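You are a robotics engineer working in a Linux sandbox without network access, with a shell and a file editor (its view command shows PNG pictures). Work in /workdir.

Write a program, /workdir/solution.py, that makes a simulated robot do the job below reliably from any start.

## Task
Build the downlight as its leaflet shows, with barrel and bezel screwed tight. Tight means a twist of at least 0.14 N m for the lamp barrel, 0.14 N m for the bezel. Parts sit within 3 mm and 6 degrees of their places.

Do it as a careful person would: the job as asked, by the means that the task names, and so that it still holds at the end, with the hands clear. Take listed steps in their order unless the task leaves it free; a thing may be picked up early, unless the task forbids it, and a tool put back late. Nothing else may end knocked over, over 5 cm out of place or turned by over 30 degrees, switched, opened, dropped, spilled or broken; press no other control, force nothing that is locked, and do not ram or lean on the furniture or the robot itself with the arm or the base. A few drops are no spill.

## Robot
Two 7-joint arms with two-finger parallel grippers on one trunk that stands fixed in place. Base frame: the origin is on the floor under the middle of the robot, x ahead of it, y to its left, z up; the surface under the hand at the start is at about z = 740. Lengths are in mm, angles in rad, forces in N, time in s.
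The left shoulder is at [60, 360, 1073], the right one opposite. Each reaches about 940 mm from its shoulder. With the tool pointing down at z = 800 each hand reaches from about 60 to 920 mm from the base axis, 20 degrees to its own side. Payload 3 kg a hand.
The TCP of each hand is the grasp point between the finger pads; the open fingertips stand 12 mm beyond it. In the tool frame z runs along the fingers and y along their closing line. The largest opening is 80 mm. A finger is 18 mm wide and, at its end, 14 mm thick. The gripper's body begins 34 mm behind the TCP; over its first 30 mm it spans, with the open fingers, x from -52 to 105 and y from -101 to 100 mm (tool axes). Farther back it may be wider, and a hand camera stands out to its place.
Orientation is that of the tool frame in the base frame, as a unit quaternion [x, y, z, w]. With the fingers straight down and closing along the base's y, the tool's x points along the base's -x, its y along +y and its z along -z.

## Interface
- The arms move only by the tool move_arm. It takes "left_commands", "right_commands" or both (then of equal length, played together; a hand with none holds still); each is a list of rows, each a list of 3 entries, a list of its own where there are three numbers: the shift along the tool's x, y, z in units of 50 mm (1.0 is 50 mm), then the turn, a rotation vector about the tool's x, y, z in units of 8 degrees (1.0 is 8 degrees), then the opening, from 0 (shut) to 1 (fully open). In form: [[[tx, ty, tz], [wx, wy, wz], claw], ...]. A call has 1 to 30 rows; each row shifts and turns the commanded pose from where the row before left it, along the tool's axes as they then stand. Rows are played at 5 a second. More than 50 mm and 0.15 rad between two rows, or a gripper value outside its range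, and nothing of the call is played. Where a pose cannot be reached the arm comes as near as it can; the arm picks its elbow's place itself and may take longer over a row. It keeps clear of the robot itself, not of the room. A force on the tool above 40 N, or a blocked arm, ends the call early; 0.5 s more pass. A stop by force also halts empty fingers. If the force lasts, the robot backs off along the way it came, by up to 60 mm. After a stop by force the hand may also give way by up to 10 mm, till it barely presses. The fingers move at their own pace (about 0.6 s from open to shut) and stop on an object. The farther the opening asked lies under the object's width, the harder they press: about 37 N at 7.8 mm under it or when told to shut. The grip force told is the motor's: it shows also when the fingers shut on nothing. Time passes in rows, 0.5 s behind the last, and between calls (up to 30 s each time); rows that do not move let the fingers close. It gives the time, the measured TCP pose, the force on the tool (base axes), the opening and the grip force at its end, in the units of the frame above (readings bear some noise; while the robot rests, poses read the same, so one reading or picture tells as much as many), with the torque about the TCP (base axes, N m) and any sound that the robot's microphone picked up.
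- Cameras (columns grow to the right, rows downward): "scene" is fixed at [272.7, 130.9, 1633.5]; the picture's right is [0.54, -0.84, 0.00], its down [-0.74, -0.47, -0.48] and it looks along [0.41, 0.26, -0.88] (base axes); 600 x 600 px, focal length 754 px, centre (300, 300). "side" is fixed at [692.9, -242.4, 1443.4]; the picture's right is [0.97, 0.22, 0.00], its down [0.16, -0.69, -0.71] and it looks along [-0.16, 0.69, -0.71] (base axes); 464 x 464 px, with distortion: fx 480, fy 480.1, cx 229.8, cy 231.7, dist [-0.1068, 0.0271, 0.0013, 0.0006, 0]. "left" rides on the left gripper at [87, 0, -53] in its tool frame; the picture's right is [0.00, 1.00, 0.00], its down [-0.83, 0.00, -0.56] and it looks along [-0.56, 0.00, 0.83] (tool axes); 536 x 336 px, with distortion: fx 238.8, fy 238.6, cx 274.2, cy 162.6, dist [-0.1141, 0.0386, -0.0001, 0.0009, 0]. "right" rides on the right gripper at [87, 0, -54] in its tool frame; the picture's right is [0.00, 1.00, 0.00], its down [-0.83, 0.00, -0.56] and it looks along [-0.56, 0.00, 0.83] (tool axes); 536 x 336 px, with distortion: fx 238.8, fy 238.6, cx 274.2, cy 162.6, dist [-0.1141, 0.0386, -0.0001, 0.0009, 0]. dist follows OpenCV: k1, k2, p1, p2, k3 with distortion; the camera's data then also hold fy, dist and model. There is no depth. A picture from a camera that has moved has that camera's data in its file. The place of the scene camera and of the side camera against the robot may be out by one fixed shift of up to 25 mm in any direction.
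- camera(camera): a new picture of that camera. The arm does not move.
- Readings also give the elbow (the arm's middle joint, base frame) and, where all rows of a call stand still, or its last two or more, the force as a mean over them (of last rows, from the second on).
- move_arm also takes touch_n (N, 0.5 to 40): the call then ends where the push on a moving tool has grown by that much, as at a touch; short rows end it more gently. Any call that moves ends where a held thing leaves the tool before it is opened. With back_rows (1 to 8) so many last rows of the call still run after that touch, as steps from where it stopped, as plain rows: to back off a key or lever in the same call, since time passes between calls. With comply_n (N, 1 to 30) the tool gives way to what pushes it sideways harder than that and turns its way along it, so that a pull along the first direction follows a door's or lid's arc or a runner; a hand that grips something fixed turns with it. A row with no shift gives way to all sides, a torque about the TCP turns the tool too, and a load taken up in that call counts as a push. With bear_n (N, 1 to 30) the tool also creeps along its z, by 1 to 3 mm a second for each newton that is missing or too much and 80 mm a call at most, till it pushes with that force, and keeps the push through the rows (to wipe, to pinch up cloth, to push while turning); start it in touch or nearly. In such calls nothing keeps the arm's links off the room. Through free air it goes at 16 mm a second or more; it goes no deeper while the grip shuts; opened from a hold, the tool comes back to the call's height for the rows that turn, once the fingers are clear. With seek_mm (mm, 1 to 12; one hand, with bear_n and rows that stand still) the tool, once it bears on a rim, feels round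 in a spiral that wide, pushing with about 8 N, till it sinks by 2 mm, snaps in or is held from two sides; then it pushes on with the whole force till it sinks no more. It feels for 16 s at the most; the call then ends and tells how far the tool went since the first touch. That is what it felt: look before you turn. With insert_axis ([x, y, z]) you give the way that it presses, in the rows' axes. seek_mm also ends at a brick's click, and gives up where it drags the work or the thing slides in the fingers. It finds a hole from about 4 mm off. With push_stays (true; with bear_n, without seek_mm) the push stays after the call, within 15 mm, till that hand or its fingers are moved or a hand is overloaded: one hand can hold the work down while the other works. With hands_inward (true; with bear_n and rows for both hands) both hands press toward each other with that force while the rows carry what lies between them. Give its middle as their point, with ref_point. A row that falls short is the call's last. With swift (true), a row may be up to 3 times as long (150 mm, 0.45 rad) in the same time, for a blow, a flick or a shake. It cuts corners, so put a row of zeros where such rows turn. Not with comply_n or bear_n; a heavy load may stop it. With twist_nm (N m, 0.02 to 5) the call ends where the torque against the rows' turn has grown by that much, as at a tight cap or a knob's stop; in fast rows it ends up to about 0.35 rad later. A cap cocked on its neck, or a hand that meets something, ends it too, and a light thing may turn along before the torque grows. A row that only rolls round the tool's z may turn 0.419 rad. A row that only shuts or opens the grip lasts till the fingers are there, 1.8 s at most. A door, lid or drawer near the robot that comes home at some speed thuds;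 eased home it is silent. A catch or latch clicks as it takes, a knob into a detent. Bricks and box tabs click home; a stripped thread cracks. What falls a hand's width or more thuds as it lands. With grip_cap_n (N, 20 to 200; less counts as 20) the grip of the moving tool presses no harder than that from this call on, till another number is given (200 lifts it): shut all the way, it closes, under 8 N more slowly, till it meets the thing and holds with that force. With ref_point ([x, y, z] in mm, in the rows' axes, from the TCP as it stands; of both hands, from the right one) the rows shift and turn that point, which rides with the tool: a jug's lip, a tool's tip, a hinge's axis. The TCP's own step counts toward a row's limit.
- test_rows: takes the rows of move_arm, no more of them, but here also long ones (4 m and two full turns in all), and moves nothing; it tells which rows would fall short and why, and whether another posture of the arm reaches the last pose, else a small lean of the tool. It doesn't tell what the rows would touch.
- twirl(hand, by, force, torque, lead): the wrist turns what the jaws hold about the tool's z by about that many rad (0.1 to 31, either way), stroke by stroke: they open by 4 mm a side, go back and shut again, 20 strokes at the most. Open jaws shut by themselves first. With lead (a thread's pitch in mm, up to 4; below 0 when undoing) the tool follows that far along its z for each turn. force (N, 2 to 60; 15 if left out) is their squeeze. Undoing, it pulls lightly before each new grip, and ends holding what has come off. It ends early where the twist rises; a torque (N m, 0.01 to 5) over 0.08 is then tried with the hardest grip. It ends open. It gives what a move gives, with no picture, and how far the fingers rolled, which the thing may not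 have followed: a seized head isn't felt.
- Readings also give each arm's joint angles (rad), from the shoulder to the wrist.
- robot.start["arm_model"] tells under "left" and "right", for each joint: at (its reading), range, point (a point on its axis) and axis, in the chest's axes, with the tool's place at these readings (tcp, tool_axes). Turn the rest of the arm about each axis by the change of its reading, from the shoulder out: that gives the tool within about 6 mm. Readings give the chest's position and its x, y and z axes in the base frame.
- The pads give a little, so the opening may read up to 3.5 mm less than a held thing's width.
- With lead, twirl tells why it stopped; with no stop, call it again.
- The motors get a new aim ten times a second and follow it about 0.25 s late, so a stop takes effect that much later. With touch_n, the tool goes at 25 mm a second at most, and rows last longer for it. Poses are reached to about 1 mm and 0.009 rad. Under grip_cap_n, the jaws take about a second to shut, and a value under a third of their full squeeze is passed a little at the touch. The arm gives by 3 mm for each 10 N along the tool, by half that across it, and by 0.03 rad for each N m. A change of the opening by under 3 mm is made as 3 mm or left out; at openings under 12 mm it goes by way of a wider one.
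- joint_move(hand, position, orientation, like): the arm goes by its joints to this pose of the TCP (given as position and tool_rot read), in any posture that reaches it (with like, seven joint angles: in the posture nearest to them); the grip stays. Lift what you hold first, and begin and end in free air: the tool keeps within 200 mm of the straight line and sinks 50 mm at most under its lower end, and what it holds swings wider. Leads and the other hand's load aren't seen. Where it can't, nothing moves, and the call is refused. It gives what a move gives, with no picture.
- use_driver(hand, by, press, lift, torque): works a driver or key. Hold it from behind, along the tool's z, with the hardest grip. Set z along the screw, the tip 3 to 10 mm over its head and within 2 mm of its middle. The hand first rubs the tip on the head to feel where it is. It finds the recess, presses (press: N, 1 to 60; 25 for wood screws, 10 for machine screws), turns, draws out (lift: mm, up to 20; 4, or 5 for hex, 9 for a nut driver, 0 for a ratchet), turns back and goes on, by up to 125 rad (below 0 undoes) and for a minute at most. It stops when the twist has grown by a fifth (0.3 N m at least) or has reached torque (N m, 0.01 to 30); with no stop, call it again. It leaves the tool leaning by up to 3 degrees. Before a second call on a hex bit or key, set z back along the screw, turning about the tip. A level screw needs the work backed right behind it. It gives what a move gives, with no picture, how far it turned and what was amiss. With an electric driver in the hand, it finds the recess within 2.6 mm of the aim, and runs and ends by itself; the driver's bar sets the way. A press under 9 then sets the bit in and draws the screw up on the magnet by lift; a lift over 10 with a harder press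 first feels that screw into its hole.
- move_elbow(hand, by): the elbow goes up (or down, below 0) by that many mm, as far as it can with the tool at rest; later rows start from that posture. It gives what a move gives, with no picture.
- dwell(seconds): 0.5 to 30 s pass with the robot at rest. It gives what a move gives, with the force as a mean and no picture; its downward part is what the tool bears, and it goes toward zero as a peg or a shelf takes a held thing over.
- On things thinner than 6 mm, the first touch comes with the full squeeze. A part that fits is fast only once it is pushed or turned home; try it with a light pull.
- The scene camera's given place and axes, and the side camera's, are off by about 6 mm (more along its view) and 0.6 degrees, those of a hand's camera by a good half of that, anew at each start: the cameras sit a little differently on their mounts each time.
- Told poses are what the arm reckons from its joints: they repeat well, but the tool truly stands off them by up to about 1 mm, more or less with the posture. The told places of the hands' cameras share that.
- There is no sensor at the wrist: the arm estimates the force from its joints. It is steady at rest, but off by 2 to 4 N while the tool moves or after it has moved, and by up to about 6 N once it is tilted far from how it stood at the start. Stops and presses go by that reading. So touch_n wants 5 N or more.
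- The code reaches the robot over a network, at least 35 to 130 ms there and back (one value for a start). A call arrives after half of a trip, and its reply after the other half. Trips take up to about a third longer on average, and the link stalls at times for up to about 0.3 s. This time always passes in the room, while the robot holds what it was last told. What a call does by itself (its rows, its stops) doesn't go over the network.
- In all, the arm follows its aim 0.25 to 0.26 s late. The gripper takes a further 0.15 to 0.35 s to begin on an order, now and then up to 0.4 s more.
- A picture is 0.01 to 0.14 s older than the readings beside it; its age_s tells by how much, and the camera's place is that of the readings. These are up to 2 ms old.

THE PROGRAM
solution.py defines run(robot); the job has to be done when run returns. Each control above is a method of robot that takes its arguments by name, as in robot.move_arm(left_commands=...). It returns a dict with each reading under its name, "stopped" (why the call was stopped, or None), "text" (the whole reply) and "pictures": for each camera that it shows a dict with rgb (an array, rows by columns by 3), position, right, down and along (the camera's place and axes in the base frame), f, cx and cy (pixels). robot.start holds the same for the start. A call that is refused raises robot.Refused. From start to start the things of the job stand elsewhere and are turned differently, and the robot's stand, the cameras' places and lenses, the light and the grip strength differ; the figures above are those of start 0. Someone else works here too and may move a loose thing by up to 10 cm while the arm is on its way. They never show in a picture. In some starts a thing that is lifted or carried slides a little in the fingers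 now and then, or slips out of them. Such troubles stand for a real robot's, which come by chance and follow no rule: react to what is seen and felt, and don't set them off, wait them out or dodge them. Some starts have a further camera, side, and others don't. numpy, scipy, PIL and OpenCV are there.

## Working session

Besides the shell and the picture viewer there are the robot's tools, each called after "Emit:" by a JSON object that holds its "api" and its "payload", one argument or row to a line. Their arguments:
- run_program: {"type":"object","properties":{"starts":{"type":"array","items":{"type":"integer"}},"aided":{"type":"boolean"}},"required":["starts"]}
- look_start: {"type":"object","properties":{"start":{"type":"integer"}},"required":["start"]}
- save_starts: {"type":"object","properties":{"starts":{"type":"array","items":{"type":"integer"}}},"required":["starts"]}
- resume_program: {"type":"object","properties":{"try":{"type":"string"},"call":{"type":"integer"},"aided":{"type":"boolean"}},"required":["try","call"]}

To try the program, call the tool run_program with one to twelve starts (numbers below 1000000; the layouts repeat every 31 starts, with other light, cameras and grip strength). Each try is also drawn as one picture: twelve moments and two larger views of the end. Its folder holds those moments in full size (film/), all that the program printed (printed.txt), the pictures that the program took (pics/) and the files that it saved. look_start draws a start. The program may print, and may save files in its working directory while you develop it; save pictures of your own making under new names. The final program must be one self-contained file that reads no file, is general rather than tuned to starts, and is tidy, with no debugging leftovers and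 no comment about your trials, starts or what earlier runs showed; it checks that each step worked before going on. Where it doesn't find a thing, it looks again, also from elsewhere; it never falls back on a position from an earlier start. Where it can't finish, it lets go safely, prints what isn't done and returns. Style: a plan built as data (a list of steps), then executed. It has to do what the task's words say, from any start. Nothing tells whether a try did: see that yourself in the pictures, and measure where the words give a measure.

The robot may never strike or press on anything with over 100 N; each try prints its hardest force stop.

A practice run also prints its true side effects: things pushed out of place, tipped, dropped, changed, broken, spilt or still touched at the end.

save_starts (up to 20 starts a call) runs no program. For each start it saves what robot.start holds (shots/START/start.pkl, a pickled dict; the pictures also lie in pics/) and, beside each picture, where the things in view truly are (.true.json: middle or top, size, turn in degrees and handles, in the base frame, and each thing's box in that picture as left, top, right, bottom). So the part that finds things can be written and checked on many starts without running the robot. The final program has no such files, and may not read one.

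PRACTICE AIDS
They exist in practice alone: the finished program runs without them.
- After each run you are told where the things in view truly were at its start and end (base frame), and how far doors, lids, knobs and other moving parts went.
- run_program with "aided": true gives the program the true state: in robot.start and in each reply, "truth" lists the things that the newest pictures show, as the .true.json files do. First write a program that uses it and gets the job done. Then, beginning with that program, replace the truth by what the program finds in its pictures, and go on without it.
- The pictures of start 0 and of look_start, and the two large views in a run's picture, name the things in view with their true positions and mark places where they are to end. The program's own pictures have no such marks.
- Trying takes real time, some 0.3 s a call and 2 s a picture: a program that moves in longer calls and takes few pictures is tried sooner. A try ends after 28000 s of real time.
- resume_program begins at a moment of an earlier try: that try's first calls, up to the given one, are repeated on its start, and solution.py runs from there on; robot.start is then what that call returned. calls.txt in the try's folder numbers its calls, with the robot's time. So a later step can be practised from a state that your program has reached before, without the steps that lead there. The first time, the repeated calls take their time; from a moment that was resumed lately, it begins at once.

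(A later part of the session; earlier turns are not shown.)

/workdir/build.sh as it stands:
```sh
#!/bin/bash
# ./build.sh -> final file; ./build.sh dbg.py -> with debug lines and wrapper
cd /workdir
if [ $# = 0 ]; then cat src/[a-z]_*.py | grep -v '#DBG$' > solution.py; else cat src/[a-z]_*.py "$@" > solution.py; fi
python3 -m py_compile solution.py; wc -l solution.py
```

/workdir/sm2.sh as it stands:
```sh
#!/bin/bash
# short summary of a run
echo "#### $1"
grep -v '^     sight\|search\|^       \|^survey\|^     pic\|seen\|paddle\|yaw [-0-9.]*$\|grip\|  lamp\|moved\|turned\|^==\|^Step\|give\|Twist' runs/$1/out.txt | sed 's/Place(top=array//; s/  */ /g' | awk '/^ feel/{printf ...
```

```bash
cd /workdir && for s in 106 103 24; do ./sm2.sh 044_start$s; grep -A2 '^seize' runs/044_start$s/out.txt | grep 'grip\|seize'; done
```

```text
#### 044_start106
room 544.0 815.6308333333334 428.0
mount heat sink [-3.58 -0.82 1.44 -0.19 0.19 -0.2 ] [ 1.09 0.24 -0.74] 6 [0.]
 Looking again: the heat sink is not where it was.
mount heat sink [-3.25 0.52 2.36 0.3 0.19 -0.14] [ 0.87 0.27 -0.6 ] 6 [0.41 0.33 0.33 0.28 0.69 0.56]
site [-45.0, -34.0, -34.0, -34.0, -34.0, -44.0] (array([665.63, 164. , 780. ]), 150) 20.0

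take heat sink [ 0. 0. -0.5] 
take barrel [30. 0. -0.5] lay down [660.63 279. 740. ] [-60. 0. -0.5]
 stray 0.79 [652.63 276. 754. ]
 upright? 0 3 [0. 0. 0.] [0.025, 0.016]
examined barrel ([653.17, 277.85, 774. ]), yaw=121.10310076164535, lie=Lie(height=0, tilt=0, roll=90))
BY ENDS barrel
seize barrel 0 [31.1 0. -0.5] 34 24
lay down [635.63 279. 740. ] [-60. 0. -0.5]
 upright? 0 3 [0. 0. 0.] [0.008, 0.009]
examined barrel ([627.26, 294.25, 774. ]), yaw=29.88124577117746, lie=Lie(height=0, tilt=0, roll=90))
BY ENDS barrel
seize barrel 0 [-60.12 0. -0.5 ] 34 24
lay down [635.63 279. 740. ] [-60. 0. -0.5]
 upright? 0 3 [0. 0. 0.] [0.009, 0.01]
examined barrel ([644.63, 264.16, 774. ]), yaw=27.86387529285795, lie=Lie(height=0, tilt=0, roll=90))
seize barrel 0 [27.86 0. -0.5 ] 47.7 24
lay down [660.63 279. 740. ] [-60. 0. -0.5]
 upright? 3 3 [-1.24 3.69 0.66] [0.023, 0.112]
examined barrel ([659.06, 282.89, 774. ]), yaw=0.0, lie=Lie(height=20, tilt=0, roll=0))
RIGHTED barrel ([659.06, 282.89, 774. ]), yaw=0.0, lie=Lie(height=20, tilt=0, roll=0))

take reflector [-45. 0. -0.5] lay down [585.63 379. 740. ] [-30. 0. -0.5]
 upright? 0 3 [0. 0. 0.] []
examined reflector ([585.8 , 386.79, 760. ]), yaw=-26.851851851851848, lie=Lie(height=0, tilt=0, roll=90))
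BY ENDS reflector
seize reflector 0 [63.15 0. -0.5 ] 20 20
lay down [585.63 379. 740. ] [ 0. 0. -0.5]
 upright? 0 3 [0. 0. 0.] []
examined reflector ([596.65, 378.08, 760. ]), yaw=89.18910845148554, lie=Lie(height=0, tilt=0, roll=90))
BY ENDS reflector
seize reflector 0 [-0.81 0. -0.5 ] 20 20
lay down [585.63 379. 740. ] [ 0. 0. -0.5]
 upright? 0 3 [0. 0. 0.] []
examined reflector ([602.57, 379.11, 760. ]), yaw=90.03805480775853, lie=Lie(height=0, tilt=0, roll=90))
seize reflector 0 [-89.96 0. -0.5 ] 38.9 20
lay down [585.63 379. 740. ] [-30. 0. -0.5]
 upright? 0 3 [0. 0. 0.] []
examined reflector ([584.31, 380.2 , 760. ]), yaw=13.53218708523337, lie=Lie(height=0, tilt=0, roll=180))
seize reflector 0 [ 0. 0. -0.5] 38.9 13.5
lay down [585.63 379. 740. ] [-30. 0. -0.5]
 upright? 3 3 [-3.24 1.79 1.24] []
examined reflector ([581.86, 381.19, 760. ]), yaw=0.0, lie=Lie(height=20, tilt=0, roll=0))
RIGHTED reflector ([581.86, 381.19, 760. ]), yaw=0.0, lie=Lie(height=20, tilt=0, roll=0))
The downlight is built.

seize barrel 0 [31.1  0.  -0.5] 34 24
   grip [-0.36  0.2  -0.1 ] 33.7
seize barrel 0 [-60.12   0.    -0.5 ] 34 24
   grip [0.6  0.04 0.6 ] 33.7
seize barrel 0 [27.86  0.   -0.5 ] 47.7 24
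   grip [0.37 0.14 0.9 ] 47.3
seize reflector 0 [63.15  0.   -0.5 ] 20 20
   grip [-0.92  0.18  0.4 ] 19.6
seize reflector 0 [-0.81  0.   -0.5 ] 20 20
   grip [-0.35  0.38  0.5 ] 19.6
seize reflector 0 [-89.96   0.    -0.5 ] 38.9 20
   grip [ 0.33 -0.31  0.  ] 38.1
seize reflector 0 [ 0.   0.  -0.5] 38.9 13.5
   grip [-0.11  0.7   0.3 ] 38.9
#### 044_start103
room 544.0 763.2307692307693 328.0
mount heat sink [ 3.79 1.86 -1.32 0.09 0.42 -0.4 ] [ 0.56 0.79 -0.03] 6 [0.14 0.54 0.13 0.2 0.19 0.32]
site [-36.0, -23.0, -22.0, -25.0, -21.0, -33.0] (array([423.23, 164. , 780. ]), 30) 20.0

take heat sink [ 0. 0. -0.5]  STOP joint_move stopped (left hand): the held thing left the tool; the commanded pose is now the measured one time_s: 71.1 left_position: [496.2, 59.2, 906.7] left_tool_
 Looking again: the heat sink slips out of the fingers.
site [-38.0, -22.0, -19.0, -25.0, -21.0, -37.0] (array([423.23, 164. , 780. ]), 30) 20.0

take heat sink [ 0. 0. -0.5] 
take barrel [90. 20. -0.5]  travel gap 11.8 None [624.35 500.86 879. 90. 20. -0.5 ]
lay down [433.23 354. 740. ] [-45. 20. -0.5]
 stray 0.73 [423.23 342. 754. ]
 upright? 0 3 [0. 0. 0.] [0.02, 0.019]
examined barrel ([422.77, 345.08, 774. ]), yaw=135.5149509849599, lie=Lie(height=0, tilt=0, roll=90))
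BY ENDS barrel
seize barrel 0 [45.51 0. -0.5 ] 34 24
lay down [433.23 354. 740. ] [45. 0. -0.5]
 upright? 0 3 [0. 0. 0.] [0.007, 0.007]
examined barrel ([419.76, 341.02, 774. ]), yaw=136.79211437034996, lie=Lie(height=0, tilt=0, roll=90))
BY ENDS barrel
seize barrel 0 [46.79 0. -0.5 ] 34 24
lay down [433.23 354. 740. ] [45. 0. -0.5]
 upright? 0 3 [0. 0. 0.] [0.006, 0.006]
examined barrel ([450.18, 369.75, 774. ]), yaw=-46.402965907470616, lie=Lie(height=0, tilt=0, roll=90))
seize barrel 0 [-46.4 0. -0.5] 47.7 24
lay down [433.23 354. 740. ] [-45. 0. -0.5]
 upright? 3 3 [-1.72 1.42 -0.36] [0.095, 0.006]
examined barrel ([431.8 , 356.04, 774. ]), yaw=18.421791087125715, lie=Lie(height=0, tilt=0, roll=180))
seize barrel 0 [ 0. 0. -0.5] 47.7 17.0
lay down [433.23 354. 740. ] [-30. 0. -0.5]
 STOP joint_move stopped (left hand): the held thing left the tool; the commanded pose is now the measured one time_s: 439.4 left_position: [432.5, 353.6, 799.8] left_too
 Looking again: the barrel slips out of the fingers.
 upright? 3 3 [-0.3 -0.73 -0.34] [0.101, 0.006]
examined barrel ([428.74, 348.2 , 774. ]), yaw=11.67046269905509, lie=Lie(height=0, tilt=0, roll=180))
seize barrel 0 [ 0. 0. -0.5] 47.7 17.0
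lay down [433.23 354. 740. ] [-30. 0. -0.5]
 upright? 3 3 [-2.7 0.88 -0.31] [0.023, 0.083]
examined barrel ([430. , 354.78, 774. ]), yaw=0.0, lie=Lie(height=20, tilt=0, roll=0))
RIGHTED barrel ([430. , 354.78, 774. ]), yaw=0.0, lie=Lie(height=20, tilt=0, roll=0))

take reflector [-45. 0. -0.5] lay down [658.23 204. 740. ] [75. 0. -0.5]
 stray 0.53 [678.23 198. 754. ]
 upright? 0 3 [0. 0. 0.] []
examined reflector ([677.64, 196.82, 760. ]), yaw=76.56025090241025, lie=Lie(height=0, tilt=0, roll=90))
BY ENDS reflector
seize reflector 0 [-13.44 0. -0.5 ] 20 20
lay down [658.23 154. 740. ] [-45. 0. -0.5]
 upright? 0 3 [0. 0. 0.] []
examined reflector ([647.94, 164.78, 760. ]), yaw=41.88269486763172, lie=Lie(height=0, tilt=0, roll=90))
BY ENDS reflector
seize reflector 0 [-48.12 0. -0.5 ] 20 20
lay down [658.23 154. 740. ] [-45. 0. -0.5]
 STOP move_arm stopped in row 3 (left hand): the held thing left the tool; the commanded pose is now the measured one time_s: 751.4 left_position: [658.8, 153.9, 797.4] l
 Looking again: the reflector slips out of the fingers.
 stray 0.66 [702.23 165. 754. ]
 upright? 0 3 [0. 0. 0.] []
examined reflector ([706.31, 162.71, 760. ]), yaw=16.15029540776961, lie=Lie(height=0, tilt=0, roll=180))
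seize reflector 0 [ 0. 0. -0.5] 38.9 13.5
lay down [658.23 204. 740. ] [75. 0. -0.5]
 STOP joint_move stopped (left hand): the held thing left the tool; the commanded pose is now the measured one time_s: 808.5 left_position: [662.3, 201.0, 841.1] left_too
 Looking again: the reflector slips out of the fingers.
 stray 0.65 [663.23 198. 754. ]
 upright? 0 3 [0. 0. 0.] []
examined reflector ([666.03, 197.08, 760. ]), yaw=-11.801144794540143, lie=Lie(height=0, tilt=0, roll=180))
seize reflector 0 [ 0. 0. -0.5] 38.9 13.5
lay down [658.23 204. 740. ] [75. 0. -0.5]
 upright? 3 3 [-1.84 -6.29 -0.21] []
examined reflector ([656.36, 197.51, 760. ]), yaw=0.0, lie=Lie(height=20, tilt=0, roll=0))
RIGHTED reflector ([656.36, 197.51, 760. ]), yaw=0.0, lie=Lie(height=20, tilt=0, roll=0))
The downlight is built.

seize barrel 0 [45.51  0.   -0.5 ] 34 24
   grip [-0.18  0.34  0.2 ] 33.6
seize barrel 0 [46.79  0.   -0.5 ] 34 24
   grip [ 0.72 -0.02  0.2 ] 33.6
seize barrel 0 [-46.4   0.   -0.5] 47.7 24
   grip [0.12 0.25 0.1 ] 47.2
seize barrel 0 [ 0.   0.  -0.5] 47.7 17.0
   grip [ 0.8  -0.84  0.1 ] 47.2
seize barrel 0 [ 0.   0.  -0.5] 47.7 17.0
   grip [-1.24 -0.    0.3 ] 47.8
seize reflector 0 [-13.44   0.    -0.5 ] 20 20
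   grip [-0.07 -0.17  0.3 ] 19.8
seize reflector 0 [-48.12   0.    -0.5 ] 20 20
   grip [0.31 0.27 0.4 ] 19.6
seize reflector 0 [ 0.   0.  -0.5] 38.9 13.5
   grip [ 0.19 -0.91  0.6 ] 38.8
seize reflector 0 [ 0.   0.  -0.5] 38.9 13.5
   grip [ 0.67  0.02 -0.1 ] 37.8
#### 044_start24
room 592.0 783.2884615384615 376.0
mount heat sink [-1.83 -1.93 -1.29 -0.32 0.16 -0.31] [-0.18 -0.75 -0.24] 6 [0.5 0.08 0.04 0.26 0.36 0.3 ]
site [-32.0, -32.0, -32.0, -32.0, -32.0, -32.0] (array([453.29, 312. , 780. ]), 60) 17.288461538461547

take heat sink [60. 0. -0.5] 
take barrel [ 0. 0. -0.5] lay down [603.29 202. 740. ] [-90. 0. -0.5]
 stray 0.76 [602.29 201. 754. ]
 upright? 0 3 [0. 0. 0.] [0.02, 0.012]
examined barrel ([602.6 , 202.18, 774. ]), yaw=91.39035785113637, lie=Lie(height=0, tilt=0, roll=90))
BY ENDS barrel
seize barrel 0 [ 1.39 0. -0.5 ] 34 24
lay down [603.29 202. 740. ] [ 0. 0. -0.5]
 upright? 0 3 [0. 0. 0.] [0.008, 0.008]
examined barrel ([580.87, 202.6 , 774. ]), yaw=268.68831310169975, lie=Lie(height=0, tilt=0, roll=90))
BY ENDS barrel
seize barrel 0 [-1.31 0. -0.5 ] 34 24
lay down [603.29 202. 740. ] [ 0. 0. -0.5]
 upright? 0 3 [0. 0. 0.] [0.013, 0.012]
examined barrel ([598.95, 201.9 , 774. ]), yaw=92.19518300481091, lie=Lie(height=0, tilt=0, roll=90))
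seize barrel 0 [-87.8 0. -0.5] 47.7 24
lay down [603.29 202. 740. ] [-90. 0. -0.5]
 upright? 3 3 [0.1 2.14 0.26] [0.071, 0.007]
examined barrel ([603.33, 204.99, 774. ]), yaw=11.565817094688601, lie=Lie(height=0, tilt=0, roll=180))
seize barrel 0 [ 0. 0. -0.5] 47.7 17.0
lay down [603.29 202. 740. ] [-90. 0. -0.5]
 upright? 3 3 [0.72 4.78 0.37] [0.024, 0.08]
examined barrel ([604.02, 205.58, 774. ]), yaw=0.0, lie=Lie(height=20, tilt=0, roll=0))
RIGHTED barrel ([604.02, 205.58, 774. ]), yaw=0.0, lie=Lie(height=20, tilt=0, roll=0))

take reflector [ 0. 0. -0.5] lay down [553.29 352. 740. ] [-15. 0. -0.9]
 stray 0.53 [551.29 339. 754. ]
 upright? 0 3 [0. 0. 0.] []
examined reflector ([548.06, 339.1 , 760. ]), yaw=-13.64459848798727, lie=Lie(height=0, tilt=0, roll=90))
BY ENDS reflector
seize reflector 0 [76.36 0. -0.5 ] 20 20
lay down [553.29 377. 740. ] [60. 0. -0.5]
 upright? 0 3 [0. 0. 0.] []
examined reflector ([569.53, 404.39, 760. ]), yaw=152.07727481489178, lie=Lie(height=0, tilt=0, roll=90))
BY ENDS reflector
seize reflector 0 [62.08 0. -0.5 ] 20 20
lay down [553.29 377. 740. ] [60. 0. -0.5]
 upright? 0 3 [0. 0. 0.] []
examined reflector ([552.22, 374.58, 760. ]), yaw=-29.379885742857297, lie=Lie(height=0, tilt=0, roll=90))
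seize reflector 0 [-29.38 -10. -0.5 ] 38.9 20
lay down [553.29 352. 740. ] [-15. -10. -0.9]
 upright? 0 3 [0. 0. 0.] []
examined reflector ([552.1 , 358.94, 760. ]), yaw=10.000429688649657, lie=Lie(height=0, tilt=0, roll=180))
seize reflector 0 [-15. 0. -0.5] 38.9 13.5
lay down [553.29 352. 740. ] [-15. 0. -0.9]
 STOP move_arm stopped in row 2 (left hand): the force on the tool changed by as much as was asked; the commanded pose now lies on the row's line, as far along as the too
 Looking again: something is in the way to the reflector.
 stray 0.59 [542.29 336. 754. ]
 upright? 1 3 [ 3.65 -2.9 -0. ] []
examined reflector ([542.53, 334.94, 760. ]), yaw=165.5525678416747, lie=Lie(height=0, tilt=0, roll=90))
seize reflector 0 [-194.45 0. -0.1 ] 38.9 20
lay down [553.29 352. 740. ] [-15. 0. -0.9]
 upright? 0 3 [0. 0. 0.] []
examined reflector ([556.8 , 357.17, 760. ]), yaw=9.94528536086026, lie=Lie(height=0, tilt=0, roll=180))
seize reflector 0 [-15. 0. -0.5] 38.9 13.5
lay down [553.29 352. 740. ] [-15. 0. -0.9]
 STOP move_arm stopped in row 2 (left hand): the force on the tool changed by as much as was asked; the commanded pose now lies on the row's line, as far along as the too
 Looking again: something is in the way to the reflector.
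 stray 0.59 [542.29 324. 754. ]
 upright? 0 3 [0. 0. 0.] []
examined reflector ([541.22, 320.69, 760. ]), yaw=167.00842067385793, lie=Lie(height=0, tilt=0, roll=90))
seize reflector 0 [-192.99 0. -0.1 ] 38.9 20
lay down [553.29 352. 740. ] [-15. 0. -0.9]
 upright? 0 3 [0. 0. 0.] []
examined reflector ([549.42, 353.91, 760. ]), yaw=27.08526787304608, lie=Lie(height=0, tilt=0, roll=180))
seize reflector 0 [60. 0. -0.5] 38.9 13.5
lay down [553.29 352. 740. ] [-15. 0. -0.9]
 upright? 3 3 [-3.69 0.72 0.33] []
examined reflector ([548.81, 352.92, 760. ]), yaw=0.0, lie=Lie(height=20, tilt=0, roll=0))
RIGHTED reflector ([548.81, 352.92, 760. ]), yaw=0.0, lie=Lie(height=20, tilt=0, roll=0))
The downlight is built.

seize barrel 0 [ 1.39  0.   -0.5 ] 34 24
   grip [-0.99 -0.99  0.6 ] 33.5
seize barrel 0 [-1.31  0.   -0.5 ] 34 24
   grip [-0.26  0.08  0.4 ] 33.5
seize barrel 0 [-87.8   0.   -0.5] 47.7 24
   grip [-0.45 -0.2  -0.1 ] 47.2
seize barrel 0 [ 0.   0.  -0.5] 47.7 17.0
   grip [-0.53  0.51 -0.5 ] 47.3
seize reflector 0 [76.36  0.   -0.5 ] 20 20
   grip [-0.55  0.12 -0.6 ] 19.5
seize reflector 0 [62.08  0.   -0.5 ] 20 20
   grip [-0.17 -0.37  0.4 ] 19.5
seize reflector 0 [-29.38 -10.    -0.5 ] 38.9 20
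   grip [-0.22  0.32  0.52] 38.0
seize reflector 0 [-15.    0.   -0.5] 38.9 13.5
   grip [-0.1  -0.54  0.  ] 38.9
seize reflector 0 [-194.45    0.     -0.1 ] 38.9 20
   grip [-0.13 -0.44  0.  ] 38.1
seize reflector 0 [-15.    0.   -0.5] 38.9 13.5
   grip [-0.4   0.33  0.4 ] 38.7
seize reflector 0 [-192.99    0.     -0.1 ] 38.9 20
   grip [-0.32  0.11  0.1 ] 37.7
seize reflector 0 [60.   0.  -0.5] 38.9 13.5
   grip [-0.62 -0.81  0.3 ] 39.0
```

```bash
cd /workdir && ./build.sh && awk 'length>120' solution.py; python3 lint.py | grep -v shadows; grep -n 'DBG\|truth\|open(' solution.py; cp solution.py final_045.py
```

```text
1657 solution.py
once: ['numpy', 'run']
```

Emit:
{"api": "run_program", "payload": {
  "starts": [110,111,112,113,114,115,116,117,118,119,120,121]
}}

```text
start 110: the program ran to its end; ended at 1030 s after 976 calls; force stops 0; side effects: none; picture: runs/045_start110/film.png
truly, at the start (base frame, mm): heat sink middle [625.0, 175.0, 763.0], turned 17.0 degrees; led module middle [570.0, 386.0, 744.0], turned -71.0 degrees; spring clip middle [758.0, 317.0, 754.0], turned -109.0 degrees; spring clip middle [782.0, 390.0, 754.0], turned 71.0 degrees; reflector middle [577.0, 250.0, 750.0], turned -60.0 degrees; frosted lens middle [680.0, 305.0, 746.0], turned 17.0 degrees; lamp barrel middle [684.0, 380.0, 757.0], turned -8.0 degrees; bezel middle [739.0, 217.0, 750.0], turned -64.0 degrees; blue plug middle [488.0, -22.0, 746.0], turned 90.0 degrees; red plug middle [540.0, -22.0, 746.0], turned 90.0 degrees; green plug middle [592.0, -22.0, 746.0], turned 90.0 degrees; yellow plug middle [644.0, -22.0, 746.0], turned 90.0 degrees; clip holder middle [770.0, 354.0, 748.0], turned -109.0 degrees
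truly, at the end (base frame, mm): heat sink middle [617.0, 168.0, 763.0], turned -171.0 degrees; led module middle [617.0, 168.0, 784.0], turned 8.0 degrees; spring clip middle [571.0, 160.0, 762.0], turned -171.0 degrees; spring clip middle [662.0, 175.0, 762.0], turned 9.0 degrees; reflector middle [617.0, 168.0, 800.0], turned -152.0 degrees; frosted lens middle [617.0, 168.0, 813.0], turned -73.0 degrees; lamp barrel middle [617.0, 168.0, 789.0], turned 164.0 degrees; bezel middle [617.0, 168.0, 811.0], turned -157.0 degrees; yellow plug middle [644.0, -22.0, 746.0], turned 90.0 degrees; green plug middle [592.0, -22.0, 746.0], turned 90.0 degrees; red plug middle [540.0, -22.0, 746.0], turned 90.0 degrees; clip holder middle [770.0, 352.0, 748.0], turned -109.0 degrees; blue plug middle [488.0, -22.0, 746.0], turned 90.0 degrees; downlight leaflet middle [938.0, 231.0, 873.0], turned -89.0 degrees
Step 1: look the table over.
Step 2: calibrate the hand's camera.
Step 3: give the heat sink room.
Step 4: put the first clip in.
Step 5: put the second clip in.
Step 6: set the LED module on its pins.
  Looking again: the LED module does not go on as it is held.
Step 7: set the barrel on.
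Step 8: screw the barrel tight.
  Twist of 0.24 N m under a push of 25 N.
Step 9: put the reflector in.
Step 10: lay the lens on.
Step 11: set the bezel on.
  Looking again: the bezel slips out of the fingers.
Step 12: screw the bezel tight.
  Twist of 0.19 N m under a push of 25 N.
The downlight is built.

start 111: the program ran to its end; ended at 849 s after 768 calls; force stops 0; side effects: none; picture: runs/045_start111/film.png
truly, at the start (base frame, mm): heat sink middle [598.0, 358.0, 763.0], turned -65.0 degrees; led module middle [753.0, 199.0, 744.0], turned 77.0 degrees; spring clip middle [736.0, 339.0, 754.0], turned -108.0 degrees; spring clip middle [760.0, 411.0, 754.0], turned 72.0 degrees; reflector middle [602.0, 270.0, 750.0], turned -88.0 degrees; frosted lens middle [496.0, 328.0, 746.0], turned 35.0 degrees; lamp barrel middle [613.0, 150.0, 757.0], turned 66.0 degrees; bezel middle [640.0, 460.0, 750.0], turned -162.0 degrees; blue plug middle [488.0, -22.0, 746.0], turned 90.0 degrees; red plug middle [540.0, -22.0, 746.0], turned 90.0 degrees; green plug middle [592.0, -22.0, 746.0], turned 90.0 degrees; yellow plug middle [644.0, -22.0, 746.0], turned 90.0 degrees
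truly, at the end (base frame, mm): heat sink middle [658.0, 333.0, 763.0], turned 11.0 degrees; led module middle [657.0, 333.0, 784.0], turned -170.0 degrees; spring clip middle [612.0, 325.0, 762.0], turned -169.0 degrees; spring clip middle [703.0, 341.0, 762.0], turned 11.0 degrees; reflector middle [657.0, 333.0, 800.0], turned -175.0 degrees; frosted lens middle [657.0, 333.0, 813.0], turned -52.0 degrees; lamp barrel middle [658.0, 333.0, 789.0], turned 146.0 degrees; bezel middle [658.0, 333.0, 811.0], turned 110.0 degrees; clip holder middle [748.0, 375.0, 748.0], turned -108.0 degrees; downlight leaflet middle [921.0, 288.0, 873.0], turned -90.0 degrees; yellow plug middle [644.0, -22.0, 746.0], turned 90.0 degrees; green plug middle [592.0, -22.0, 746.0], turned 90.0 degrees; red plug middle [540.0, -22.0, 746.0], turned 90.0 degrees
Step 1: look the table over.
Step 2: calibrate the hand's camera.
  Looking again: the heat sink is not where it was.
Step 3: give the heat sink room.
Step 4: put the first clip in.
Step 5: put the second clip in.
Step 6: set the LED module on its pins.
Step 7: set the barrel on.
Step 8: screw the barrel tight.
  Twist of 0.13 N m under a push of 25 N.
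  Twist of 0.15 N m under a push of 27 N.
  Twist of 0.24 N m under a push of 29 N.
Step 9: put the reflector in.
Step 10: lay the lens on.
Step 11: set the bezel on.
Step 12: screw the bezel tight.
  Twist of 0.24 N m under a push of 25 N.
The downlight is built.

start 112: the program ran to its end; ended at 899 s after 808 calls; force stops 0; side effects: none; picture: runs/045_start112/film.png
truly, at the start (base frame, mm): heat sink middle [498.0, 192.0, 763.0], turned 166.0 degrees; led module middle [539.0, 391.0, 744.0], turned 20.0 degrees; spring clip middle [712.0, 224.0, 754.0], turned -90.0 degrees; spring clip middle [711.0, 300.0, 754.0], turned 90.0 degrees; reflector middle [585.0, 161.0, 750.0], turned 65.0 degrees; frosted lens middle [710.0, 111.0, 746.0], turned -41.0 degrees; lamp barrel middle [420.0, 326.0, 757.0], turned -174.0 degrees; bezel middle [367.0, 141.0, 750.0], turned -79.0 degrees; green plug middle [492.0, -22.0, 746.0], turned 90.0 degrees; red plug middle [440.0, -22.0, 746.0], turned 90.0 degrees; yellow plug middle [544.0, -22.0, 746.0], turned 90.0 degrees; blue plug middle [388.0, -22.0, 746.0], turned 90.0 degrees
truly, at the end (base frame, mm): heat sink middle [516.0, 166.0, 763.0], turned -152.0 degrees; led module middle [516.0, 166.0, 784.0], turned -153.0 degrees; spring clip middle [475.0, 144.0, 762.0], turned -152.0 degrees; spring clip middle [556.0, 188.0, 762.0], turned 28.0 degrees; reflector middle [515.0, 166.0, 800.0], turned -82.0 degrees; frosted lens middle [515.0, 167.0, 813.0], turned 171.0 degrees; lamp barrel middle [516.0, 166.0, 789.0], turned -54.0 degrees; bezel middle [516.0, 166.0, 811.0], turned 134.0 degrees; yellow plug middle [544.0, -22.0, 746.0], turned 90.0 degrees; green plug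 middle [492.0, -22.0, 746.0], turned 90.0 degrees; clip holder middle [711.0, 261.0, 748.0], turned -90.0 degrees; red plug middle [440.0, -22.0, 746.0], turned 90.0 degrees; blue plug middle [388.0, -22.0, 746.0], turned 90.0 degrees; downlight leaflet middle [865.0, 245.0, 873.0], turned -87.0 degrees; brown mailer left inner wall middle [493.0, -577.0, 741.0], turned to 0.0 degrees (shut 90.0, open 0.0); socket lid middle [672.0, -555.0, 794.0], turned to -0.0 degrees (shut 0.0, open 115.0)
truly, parts that move: socket lid turns from 0 (shut) to 115 (open) degrees: -0 at the start, -0 to -0 on the way, -0 at the end; brown mailer left inner wall turns from 90 (shut) to 0 (open) degrees: 0 at the start, 0 to 0 on the way, 0 at the end
Step 1: look the table over.
Step 2: calibrate the hand's camera.
Step 3: give the heat sink room.
Step 4: put the first clip in.
Step 5: put the second clip in.
Step 6: set the LED module on its pins.
Step 7: set the barrel on.
Step 8: screw the barrel tight.
  Twist of 0.28 N m under a push of 25 N.
Step 9: put the reflector in.
Step 10: lay the lens on.
Step 11: set the bezel on.
Step 12: screw the bezel tight.
  Twist of 0.34 N m under a push of 25 N.
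The downlight is built.

start 113: the program ran to its end; ended at 772 s after 695 calls; force stops 0; side effects: none; picture: runs/045_start113/film.png
truly, at the start (base frame, mm): heat sink middle [661.0, 257.0, 763.0], turned -145.0 degrees; led module middle [710.0, 423.0, 744.0], turned -78.0 degrees; spring clip middle [608.0, 353.0, 754.0], turned -90.0 degrees; spring clip middle [609.0, 429.0, 754.0], turned 90.0 degrees; reflector middle [516.0, 517.0, 750.0], turned 71.0 degrees; frosted lens middle [472.0, 447.0, 746.0], turned -130.0 degrees; lamp barrel middle [440.0, 222.0, 757.0], turned 68.0 degrees; bezel middle [663.0, 139.0, 750.0], turned -140.0 degrees; green plug middle [542.0, 28.0, 746.0], turned 90.0 degrees; red plug middle [490.0, 28.0, 746.0], turned 90.0 degrees; yellow plug middle [594.0, 28.0, 746.0], turned 90.0 degrees; blue plug middle [438.0, 28.0, 746.0], turned 90.0 degrees; clip holder middle [608.0, 391.0, 748.0], turned -90.0 degrees
truly, at the end (base frame, mm): heat sink middle [659.0, 273.0, 763.0], turned 24.0 degrees; led module middle [659.0, 273.0, 784.0], turned 24.0 degrees; spring clip middle [616.0, 254.0, 762.0], turned -156.0 degrees; spring clip middle [701.0, 291.0, 762.0], turned 24.0 degrees; reflector middle [659.0, 273.0, 800.0], turned -21.0 degrees; frosted lens middle [658.0, 272.0, 813.0], turned 138.0 degrees; lamp barrel middle [659.0, 273.0, 789.0], turned -123.0 degrees; bezel middle [659.0, 273.0, 811.0], turned 129.0 degrees; clip holder middle [608.0, 391.0, 748.0], turned -90.0 degrees; downlight leaflet middle [881.0, 362.0, 873.0], turned -88.0 degrees; yellow plug middle [594.0, 28.0, 746.0], turned 90.0 degrees; green plug middle [542.0, 28.0, 746.0], turned 90.0 degrees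; red plug middle [490.0, 28.0, 746.0], turned 90.0 degrees; blue plug middle [438.0, 28.0, 746.0], turned 90.0 degrees; brown mailer left inner wall middle [543.0, -527.0, 741.0], turned to 0.0 degrees (shut 90.0, open 0.0); brown mailer left wall top middle [543.0, -564.0, 741.0], turned to 0.0 degrees (shut 90.0, open 0.0)
truly, parts that move: socket lid turns from 0 (shut) to 115 (open) degrees: -0 at the start, -0 to -0 on the way, -0 at the end; brown mailer left inner wall turns from 90 (shut) to 0 (open) degrees: 0 at the start, 0 to 0 on the way, 0 at the end; brown mailer left wall top turns from 90 (shut) to 0 (open) degrees: 0 at the start, 0 to 0 on the way, 0 at the end
Step 1: look the table over.
Step 2: calibrate the hand's camera.
Step 3: give the heat sink room.
Step 4: put the first clip in.
Step 5: put the second clip in.
Step 6: set the LED module on its pins.
Step 7: set the barrel on.
Step 8: screw the barrel tight.
  Twist of 0.23 N m under a push of 25 N.
Step 9: put the reflector in.
Step 10: lay the lens on.
Step 11: set the bezel on.
Step 12: screw the bezel tight.
  Twist of 0.27 N m under a push of 25 N.
The downlight is built.

start 114: the program ran to its end; ended at 775 s after 702 calls; force stops 0; side effects: none; picture: runs/045_start114/film.png
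truly, at the start (base frame, mm): heat sink middle [486.0, 315.0, 763.0], turned 39.0 degrees; led module middle [475.0, 463.0, 744.0], turned 163.0 degrees; spring clip middle [693.0, 216.0, 754.0], turned -83.0 degrees; spring clip middle [683.0, 292.0, 754.0], turned 97.0 degrees; reflector middle [568.0, 277.0, 750.0], turned 172.0 degrees; frosted lens middle [583.0, 105.0, 746.0], turned -56.0 degrees; lamp barrel middle [596.0, 386.0, 757.0], turned 48.0 degrees; bezel middle [677.0, 81.0, 750.0], turned 105.0 degrees; blue plug middle [438.0, -22.0, 746.0], turned 90.0 degrees; red plug middle [490.0, -22.0, 746.0], turned 90.0 degrees; green plug middle [542.0, -22.0, 746.0], turned 90.0 degrees; yellow plug middle [594.0, -22.0, 746.0], turned 90.0 degrees
truly, at the end (base frame, mm): heat sink middle [483.0, 296.0, 763.0], turned 152.0 degrees; led module middle [482.0, 296.0, 784.0], turned 151.0 degrees; spring clip middle [442.0, 318.0, 762.0], turned 152.0 degrees; spring clip middle [524.0, 274.0, 762.0], turned -28.0 degrees; reflector middle [483.0, 296.0, 800.0], turned 19.0 degrees; frosted lens middle [482.0, 296.0, 813.0], turned 151.0 degrees; lamp barrel middle [483.0, 296.0, 789.0], turned 162.0 degrees; bezel middle [483.0, 296.0, 811.0], turned -48.0 degrees; clip holder middle [688.0, 254.0, 748.0], turned -83.0 degrees; red plug middle [490.0, -22.0, 746.0], turned 90.0 degrees; blue plug middle [438.0, -22.0, 746.0], turned 90.0 degrees; green plug middle [542.0, -22.0, 746.0], turned 90.0 degrees; downlight leaflet middle [872.0, 268.0, 873.0], turned -81.0 degrees; yellow plug middle [594.0, -22.0, 746.0], turned 90.0 degrees; brown mailer left inner wall middle [543.0, -577.0, 741.0], turned to 0.0 degrees (shut 90.0, open 0.0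)
truly, parts that move: brown mailer left inner wall turns from 90 (shut) to 0 (open) degrees: 0 at the start, 0 to 0 on the way, 0 at the end
Step 1: look the table over.
Step 2: calibrate the hand's camera.
Step 3: give the heat sink room.
Step 4: put the first clip in.
Step 5: put the second clip in.
Step 6: set the LED module on its pins.
Step 7: set the barrel on.
  Looking again: the barrel is not where it was.
Step 8: screw the barrel tight.
  Twist of 0.27 N m under a push of 25 N.
Step 9: put the reflector in.
Step 10: lay the lens on.
Step 11: set the bezel on.
Step 12: screw the bezel tight.
  Twist of 0.27 N m under a push of 25 N.
The downlight is built.

start 115: the program ran to its end; ended at 862 s after 753 calls; force stops 0; side effects: none; picture: runs/045_start115/film.png
truly, at the start (base frame, mm): heat sink middle [570.0, 485.0, 763.0], turned 1.0 degrees; led module middle [553.0, 199.0, 744.0], turned 33.0 degrees; spring clip middle [751.0, 297.0, 754.0], turned -56.0 degrees; spring clip middle [708.0, 361.0, 754.0], turned 124.0 degrees; reflector middle [577.0, 118.0, 750.0], turned 61.0 degrees; frosted lens middle [742.0, 122.0, 746.0], turned -173.0 degrees; lamp barrel middle [504.0, 300.0, 757.0], turned -110.0 degrees; bezel middle [689.0, 208.0, 750.0], turned -179.0 degrees; blue plug middle [488.0, -22.0, 746.0], turned 90.0 degrees; red plug middle [540.0, -22.0, 746.0], turned 90.0 degrees; green plug middle [592.0, -22.0, 746.0], turned 90.0 degrees; yellow plug middle [644.0, -22.0, 746.0], turned 90.0 degrees
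truly, at the end (base frame, mm): heat sink middle [581.0, 363.0, 763.0], turned 86.0 degrees; led module middle [581.0, 363.0, 784.0], turned -94.0 degrees; spring clip middle [578.0, 317.0, 762.0], turned -94.0 degrees; spring clip middle [584.0, 409.0, 762.0], turned 86.0 degrees; reflector middle [581.0, 363.0, 800.0], turned -26.0 degrees; frosted lens middle [581.0, 363.0, 813.0], turned 95.0 degrees; lamp barrel middle [581.0, 363.0, 789.0], turned 72.0 degrees; bezel middle [581.0, 363.0, 811.0], turned 92.0 degrees; clip holder middle [729.0, 329.0, 748.0], turned -56.0 degrees; downlight leaflet middle [970.0, 293.0, 873.0], turned -78.0 degrees; green plug middle [592.0, -22.0, 746.0], turned 90.0 degrees; red plug middle [540.0, -22.0, 746.0], turned 90.0 degrees; yellow plug middle [644.0, -22.0, 746.0], turned 90.0 degrees
Step 1: look the table over.
Step 2: calibrate the hand's camera.
Step 3: give the heat sink room.
  Looking again: the heat sink is not between the fingers.
Step 4: put the first clip in.
Step 5: put the second clip in.
Step 6: set the LED module on its pins.
Step 7: set the barrel on.
Step 8: screw the barrel tight.
  Twist of 0.23 N m under a push of 25 N.
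Step 9: put the reflector in.
Step 10: lay the lens on.
Step 11: set the bezel on.
Step 12: screw the bezel tight.
  Twist of 0.30 N m under a push of 25 N.
The downlight is built.

start 116: the program ran to its end; ended at 807 s after 724 calls; force stops 0; side effects: none; picture: runs/045_start116/film.png
truly, at the start (base frame, mm): heat sink middle [668.0, 263.0, 763.0], turned -34.0 degrees; led module middle [656.0, 537.0, 744.0], turned -143.0 degrees; spring clip middle [700.0, 363.0, 754.0], turned -125.0 degrees; spring clip middle [743.0, 426.0, 754.0], turned 55.0 degrees; reflector middle [459.0, 302.0, 750.0], turned 149.0 degrees; frosted lens middle [796.0, 276.0, 746.0], turned -109.0 degrees; lamp barrel middle [550.0, 331.0, 757.0], turned 41.0 degrees; bezel middle [713.0, 151.0, 750.0], turned 64.0 degrees; blue plug middle [488.0, 28.0, 746.0], turned 90.0 degrees; red plug middle [540.0, 28.0, 746.0], turned 90.0 degrees; green plug middle [592.0, 28.0, 746.0], turned 90.0 degrees; yellow plug middle [644.0, 28.0, 746.0], turned 90.0 degrees
truly, at the end (base frame, mm): heat sink middle [662.0, 271.0, 763.0], turned 151.0 degrees; led module middle [661.0, 271.0, 784.0], turned -28.0 degrees; spring clip middle [702.0, 248.0, 762.0], turned -29.0 degrees; spring clip middle [621.0, 293.0, 762.0], turned 151.0 degrees; reflector middle [661.0, 271.0, 800.0], turned 65.0 degrees; frosted lens middle [661.0, 272.0, 813.0], turned 168.0 degrees; lamp barrel middle [662.0, 271.0, 789.0], turned -135.0 degrees; bezel middle [662.0, 271.0, 811.0], turned -17.0 degrees; clip holder middle [721.0, 394.0, 748.0], turned -125.0 degrees; yellow plug middle [644.0, 28.0, 746.0], turned 90.0 degrees; downlight leaflet middle [970.0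, 360.0, 873.0], turned -91.0 degrees; green plug middle [592.0, 28.0, 746.0], turned 90.0 degrees; red plug middle [540.0, 28.0, 746.0], turned 90.0 degrees; blue plug middle [488.0, 28.0, 746.0], turned 90.0 degrees; brown mailer left inner wall middle [593.0, -527.0, 741.0], turned to 0.0 degrees (shut 90.0, open 0.0)
truly, parts that move: brown mailer left inner wall turns from 90 (shut) to 0 (open) degrees: 0 at the start, 0 to 0 on the way, 0 at the end
Step 1: look the table over.
Step 2: calibrate the hand's camera.
Step 3: give the heat sink room.
Step 4: put the first clip in.
Step 5: put the second clip in.
Step 6: set the LED module on its pins.
Step 7: set the barrel on.
Step 8: screw the barrel tight.
  Twist of 0.22 N m under a push of 25 N.
Step 9: put the reflector in.
Step 10: lay the lens on.
Step 11: set the bezel on.
  Looking again: the bezel slips out of the fingers.
Step 12: screw the bezel tight.
  Twist of 0.24 N m under a push of 25 N.
The downlight is built.

start 117: the program ran to its end; ended at 804 s after 757 calls; force stops 0; side effects: none; picture: runs/045_start117/film.png
truly, at the start (base frame, mm): heat sink middle [567.0, 479.0, 763.0], turned 126.0 degrees; led module middle [477.0, 433.0, 744.0], turned 34.0 degrees; spring clip middle [672.0, 373.0, 754.0], turned -97.0 degrees; spring clip middle [681.0, 449.0, 754.0], turned 83.0 degrees; reflector middle [562.0, 354.0, 750.0], turned -144.0 degrees; frosted lens middle [513.0, 228.0, 746.0], turned 157.0 degrees; lamp barrel middle [629.0, 186.0, 757.0], turned 101.0 degrees; bezel middle [683.0, 282.0, 750.0], turned -151.0 degrees; red plug middle [490.0, 28.0, 746.0], turned 90.0 degrees; blue plug middle [438.0, 28.0, 746.0], turned 90.0 degrees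; green plug middle [542.0, 28.0, 746.0], turned 90.0 degrees; yellow plug middle [594.0, 28.0, 746.0], turned 90.0 degrees
truly, at the end (base frame, mm): heat sink middle [473.0, 303.0, 763.0], turned 176.0 degrees; led module middle [473.0, 303.0, 784.0], turned 175.0 degrees; spring clip middle [427.0, 306.0, 762.0], turned 176.0 degrees; spring clip middle [519.0, 300.0, 762.0], turned -4.0 degrees; reflector middle [473.0, 303.0, 800.0], turned 95.0 degrees; frosted lens middle [473.0, 303.0, 813.0], turned -2.0 degrees; lamp barrel middle [473.0, 303.0, 789.0], turned -143.0 degrees; bezel middle [473.0, 303.0, 811.0], turned 66.0 degrees; clip holder middle [676.0, 411.0, 748.0], turned -97.0 degrees; red plug middle [490.0, 28.0, 746.0], turned 90.0 degrees; blue plug middle [438.0, 28.0, 746.0], turned 90.0 degrees; green plug middle [542.0, 28.0, 746.0], turned 90.0 degrees; yellow plug middle [594.0, 28.0, 746.0], turned 90.0 degrees; downlight leaflet middle [875.0, 282.0, 873.0], turned -96.0 degrees; brown mailer left inner wall middle [543.0, -527.0, 741.0], turned to 0.0 degrees (shut 90.0, open 0.0); brown mailer left wall top middle [543.0, -564.0, 741.0], turned to 0.0 degrees (shut 90.0, open 0.0)
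truly, parts that move: socket lid turns from 0 (shut) to 115 (open) degrees: -0 at the start, -0 to -0 on the way, -0 at the end; brown mailer left inner wall turns from 90 (shut) to 0 (open) degrees: 0 at the start, 0 to 0 on the way, 0 at the end; brown mailer left wall top turns from 90 (shut) to 0 (open) degrees: 0 at the start, 0 to 0 on the way, 0 at the end
Step 1: look the table over.
Step 2: calibrate the hand's camera.
Step 3: give the heat sink room.
Step 4: put the first clip in.
Step 5: put the second clip in.
Step 6: set the LED module on its pins.
Step 7: set the barrel on.
Step 8: screw the barrel tight.
  Twist of 0.23 N m under a push of 25 N.
Step 9: put the reflector in.
Step 10: lay the lens on.
Step 11: set the bezel on.
Step 12: screw the bezel tight.
  Twist of 0.18 N m under a push of 25 N.
  Twist of 0.25 N m under a push of 27 N.
The downlight is built.

start 118: the program ran to its end; ended at 780 s after 734 calls; force stops 0; side effects: none; picture: runs/045_start118/film.png
truly, at the start (base frame, mm): heat sink middle [636.0, 271.0, 763.0], turned 32.0 degrees; led module middle [586.0, 579.0, 744.0], turned 21.0 degrees; spring clip middle [667.0, 373.0, 754.0], turned -130.0 degrees; spring clip middle [716.0, 432.0, 754.0], turned 50.0 degrees; reflector middle [544.0, 297.0, 750.0], turned 72.0 degrees; frosted lens middle [661.0, 158.0, 746.0], turned -48.0 degrees; lamp barrel middle [563.0, 373.0, 757.0], turned -123.0 degrees; bezel middle [471.0, 201.0, 750.0], turned -22.0 degrees; blue plug middle [438.0, 78.0, 746.0], turned 90.0 degrees; red plug middle [490.0, 78.0, 746.0], turned 90.0 degrees; green plug middle [542.0, 78.0, 746.0], turned 90.0 degrees; yellow plug middle [594.0, 78.0, 746.0], turned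 90.0 degrees
truly, at the end (base frame, mm): heat sink middle [649.0, 267.0, 763.0], turned 168.0 degrees; led module middle [648.0, 268.0, 784.0], turned 167.0 degrees; spring clip middle [694.0, 257.0, 762.0], turned -12.0 degrees; spring clip middle [603.0, 277.0, 762.0], turned 168.0 degrees; reflector middle [648.0, 268.0, 800.0], turned -62.0 degrees; frosted lens middle [648.0, 267.0, 813.0], turned 178.0 degrees; lamp barrel middle [649.0, 267.0, 789.0], turned 13.0 degrees; bezel middle [649.0, 267.0, 811.0], turned -163.0 degrees; clip holder middle [691.0, 402.0, 748.0], turned -130.0 degrees; yellow plug middle [594.0, 78.0, 746.0], turned 90.0 degrees; downlight leaflet middle [916.0, 361.0, 873.0], turned -99.0 degrees; green plug middle [542.0, 78.0, 746.0], turned 90.0 degrees; red plug middle [490.0, 78.0, 746.0], turned 90.0 degrees; blue plug middle [438.0, 78.0, 746.0], turned 90.0 degrees; brown mailer left inner wall middle [543.0, -477.0, 741.0], turned to 0.0 degrees (shut 90.0, open 0.0); brown mailer left wall top middle [543.0, -514.0, 741.0], turned to 0.0 degrees (shut 90.0, open 0.0)
truly, parts that move: brown mailer left inner wall turns from 90 (shut) to 0 (open) degrees: 0 at the start, 0 to 0 on the way, 0 at the end; brown mailer left wall top turns from 90 (shut) to 0 (open) degrees: 0 at the start, 0 to 0 on the way, 0 at the end; socket lid turns from 0 (shut) to 115 (open) degrees: -0 at the start, -0 to -0 on the way, -0 at the end; brown mailer left outer wall turns from 90 (shut) to 0 (open) degrees: -0 at the start, -0 to -0 on the way, -0 at the end
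Step 1: look the table over.
Step 2: calibrate the hand's camera.
Step 3: give the heat sink room.
Step 4: put the first clip in.
Step 5: put the second clip in.
Step 6: set the LED module on its pins.
Step 7: set the barrel on.
  Looking again: the barrel is not between the fingers.
Step 8: screw the barrel tight.
  Twist of 0.25 N m under a push of 25 N.
Step 9: put the reflector in.
Step 10: lay the lens on.
Step 11: set the bezel on.
Step 12: screw the bezel tight.
  Twist of 0.26 N m under a push of 25 N.
The downlight is built.

start 119: the program ran to its end; ended at 723 s after 685 calls; force stops 0; side effects: none; picture: runs/045_start119/film.png
truly, at the start (base frame, mm): heat sink middle [519.0, 395.0, 763.0], turned -19.0 degrees; led module middle [416.0, 364.0, 744.0], turned -86.0 degrees; spring clip middle [657.0, 281.0, 754.0], turned -99.0 degrees; spring clip middle [668.0, 356.0, 754.0], turned 81.0 degrees; reflector middle [411.0, 43.0, 750.0], turned 80.0 degrees; frosted lens middle [665.0, 92.0, 746.0], turned -126.0 degrees; lamp barrel middle [535.0, 98.0, 757.0], turned -117.0 degrees; bezel middle [514.0, 263.0, 750.0], turned 51.0 degrees; yellow plug middle [544.0, -22.0, 746.0], turned 90.0 degrees; green plug middle [492.0, -22.0, 746.0], turned 90.0 degrees; red plug middle [440.0, -22.0, 746.0], turned 90.0 degrees; blue plug middle [388.0, -22.0, 746.0], turned 90.0 degrees; clip holder middle [662.0, 318.0, 748.0], turned -99.0 degrees
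truly, at the end (base frame, mm): heat sink middle [521.0, 390.0, 763.0], turned 140.0 degrees; led module middle [521.0, 390.0, 784.0], turned 139.0 degrees; spring clip middle [557.0, 361.0, 762.0], turned -40.0 degrees; spring clip middle [485.0, 420.0, 762.0], turned 140.0 degrees; reflector middle [521.0, 390.0, 800.0], turned -60.0 degrees; frosted lens middle [521.0, 391.0, 813.0], turned 139.0 degrees; lamp barrel middle [521.0, 390.0, 789.0], turned 42.0 degrees; bezel middle [521.0, 390.0, 811.0], turned -31.0 degrees; clip holder middle [661.0, 319.0, 748.0], turned -99.0 degrees; downlight leaflet middle [844.0, 296.0, 873.0], turned -97.0 degrees; brown mailer left inner wall middle [493.0, -577.0, 741.0], turned to 0.0 degrees (shut 90.0, open 0.0); socket lid middle [672.0, -555.0, 794.0], turned to -0.0 degrees (shut 0.0, open 115.0)
truly, parts that move: brown mailer left inner wall turns from 90 (shut) to 0 (open) degrees: 0 at the start, 0 to 0 on the way, 0 at the end; socket lid turns from 0 (shut) to 115 (open) degrees: -0 at the start, -0 to -0 on the way, -0 at the end
Step 1: look the table over.
Step 2: calibrate the hand's camera.
Step 3: give the heat sink room.
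Step 4: put the first clip in.
Step 5: put the second clip in.
Step 6: set the LED module on its pins.
Step 7: set the barrel on.
Step 8: screw the barrel tight.
  Twist of 0.30 N m under a push of 25 N.
Step 9: put the reflector in.
Step 10: lay the lens on.
Step 11: set the bezel on.
Step 12: screw the bezel tight.
  Twist of 0.19 N m under a push of 25 N.
The downlight is built.

start 120: the program ran to its end; ended at 819 s after 719 calls; force stops 0; side effects: none; picture: runs/045_start120/film.png
truly, at the start (base frame, mm): heat sink middle [552.0, 110.0, 763.0], turned -23.0 degrees; led module middle [708.0, 274.0, 744.0], turned -147.0 degrees; spring clip middle [644.0, 402.0, 754.0], turned -111.0 degrees; spring clip middle [672.0, 473.0, 754.0], turned 69.0 degrees; reflector middle [711.0, 125.0, 750.0], turned 31.0 degrees; frosted lens middle [519.0, 458.0, 746.0], turned -24.0 degrees; lamp barrel middle [631.0, 292.0, 757.0], turned 12.0 degrees; bezel middle [505.0, 205.0, 750.0], turned -57.0 degrees; yellow plug middle [594.0, -22.0, 746.0], turned 90.0 degrees; green plug middle [542.0, -22.0, 746.0], turned 90.0 degrees; red plug middle [490.0, -22.0, 746.0], turned 90.0 degrees; clip holder middle [658.0, 438.0, 748.0], turned -111.0 degrees; wiring chart middle [957.0, -215.0, 933.0], turned -90.0 degrees; blue plug middle [438.0, -22.0, 746.0], turned 90.0 degrees; downlight leaflet middle [904.0, 251.0, 873.0], turned -84.0 degrees
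truly, at the end (base frame, mm): heat sink middle [586.0, 155.0, 763.0], turned -150.0 degrees; led module middle [586.0, 155.0, 784.0], turned 29.0 degrees; spring clip middle [545.0, 131.0, 762.0], turned -150.0 degrees; spring clip middle [626.0, 178.0, 762.0], turned 30.0 degrees; reflector middle [586.0, 154.0, 800.0], turned -61.0 degrees; frosted lens middle [587.0, 154.0, 813.0], turned -114.0 degrees; lamp barrel middle [586.0, 155.0, 789.0], turned -169.0 degrees; bezel middle [586.0, 155.0, 811.0], turned -147.0 degrees; yellow plug middle [594.0, -22.0, 746.0], turned 90.0 degrees; green plug middle [542.0, -22.0, 746.0], turned 90.0 degrees; red plug middle [490.0, -22.0, 746.0], turned 90.0 degrees; blue plug middle [438.0, -22.0, 746.0], turned 90.0 degrees; downlight leaflet middle [904.0, 251.0, 873.0], turned -84.0 degrees; clip holder middle [658.0, 438.0, 748.0], turned -111.0 degrees; brown mailer left inner wall middle [543.0, -577.0, 741.0], turned to 0.0 degrees (shut 90.0, open 0.0)
truly, parts that move: brown mailer left inner wall turns from 90 (shut) to 0 (open) degrees: 0 at the start, 0 to 0 on the way, 0 at the end
Step 1: look the table over.
Step 2: calibrate the hand's camera.
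Step 3: give the heat sink room.
Step 4: put the first clip in.
Step 5: put the second clip in.
Step 6: set the LED module on its pins.
Step 7: set the barrel on.
Step 8: screw the barrel tight.
  Twist of 0.18 N m under a push of 25 N.
Step 9: put the reflector in.
  Looking again: the reflector is not where it was.
Step 10: lay the lens on.
Step 11: set the bezel on.
Step 12: screw the bezel tight.
  Twist of 0.18 N m under a push of 25 N.
The downlight is built.

start 121: the program ran to its end; ended at 802 s after 767 calls; force stops 0; side effects: none; picture: runs/045_start121/film.png
truly, at the start (base frame, mm): heat sink middle [613.0, 220.0, 763.0], turned 21.0 degrees; led module middle [810.0, 357.0, 744.0], turned -138.0 degrees; spring clip middle [685.0, 297.0, 754.0], turned -84.0 degrees; spring clip middle [677.0, 373.0, 754.0], turned 96.0 degrees; reflector middle [535.0, 98.0, 750.0], turned 124.0 degrees; frosted lens middle [532.0, 321.0, 746.0], turned -52.0 degrees; lamp barrel middle [601.0, 422.0, 757.0], turned 37.0 degrees; bezel middle [720.0, 181.0, 750.0], turned 135.0 degrees; green plug middle [642.0, -22.0, 746.0], turned 90.0 degrees; yellow plug middle [694.0, -22.0, 746.0], turned 90.0 degrees; red plug middle [590.0, -22.0, 746.0], turned 90.0 degrees; blue plug middle [538.0, -22.0, 746.0], turned 90.0 degrees; clip holder middle [681.0, 335.0, 748.0], turned -84.0 degrees
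truly, at the end (base frame, mm): heat sink middle [608.0, 238.0, 763.0], turned -152.0 degrees; led module middle [608.0, 237.0, 784.0], turned 28.0 degrees; spring clip middle [649.0, 260.0, 762.0], turned 28.0 degrees; spring clip middle [567.0, 216.0, 762.0], turned -152.0 degrees; reflector middle [607.0, 237.0, 800.0], turned -20.0 degrees; frosted lens middle [608.0, 238.0, 813.0], turned 164.0 degrees; lamp barrel middle [608.0, 238.0, 789.0], turned 153.0 degrees; bezel middle [608.0, 238.0, 811.0], turned -7.0 degrees; clip holder middle [681.0, 335.0, 748.0], turned -84.0 degrees; red plug middle [590.0, -22.0, 746.0], turned 90.0 degrees; green plug middle [642.0, -22.0, 746.0], turned 90.0 degrees; blue plug middle [538.0, -22.0, 746.0], turned 90.0 degrees; yellow plug middle [694.0, -22.0, 746.0], turned 90.0 degrees; downlight leaflet middle [1008.0, 302.0, 873.0], turned -101.0 degrees
Step 1: look the table over.
Step 2: calibrate the hand's camera.
Step 3: give the heat sink room.
Step 4: put the first clip in.
Step 5: put the second clip in.
Step 6: set the LED module on its pins.
Step 7: set the barrel on.
  Looking again: the barrel is not where it was.
Step 8: screw the barrel tight.
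  Twist of 0.19 N m under a push of 25 N.
Step 9: put the reflector in.
Step 10: lay the lens on.
Step 11: set the bezel on.
Step 12: screw the bezel tight.
  Twist of 0.09 N m under a push of 25 N.
  Twist of 0.26 N m under a push of 27 N.
The downlight is built.
```

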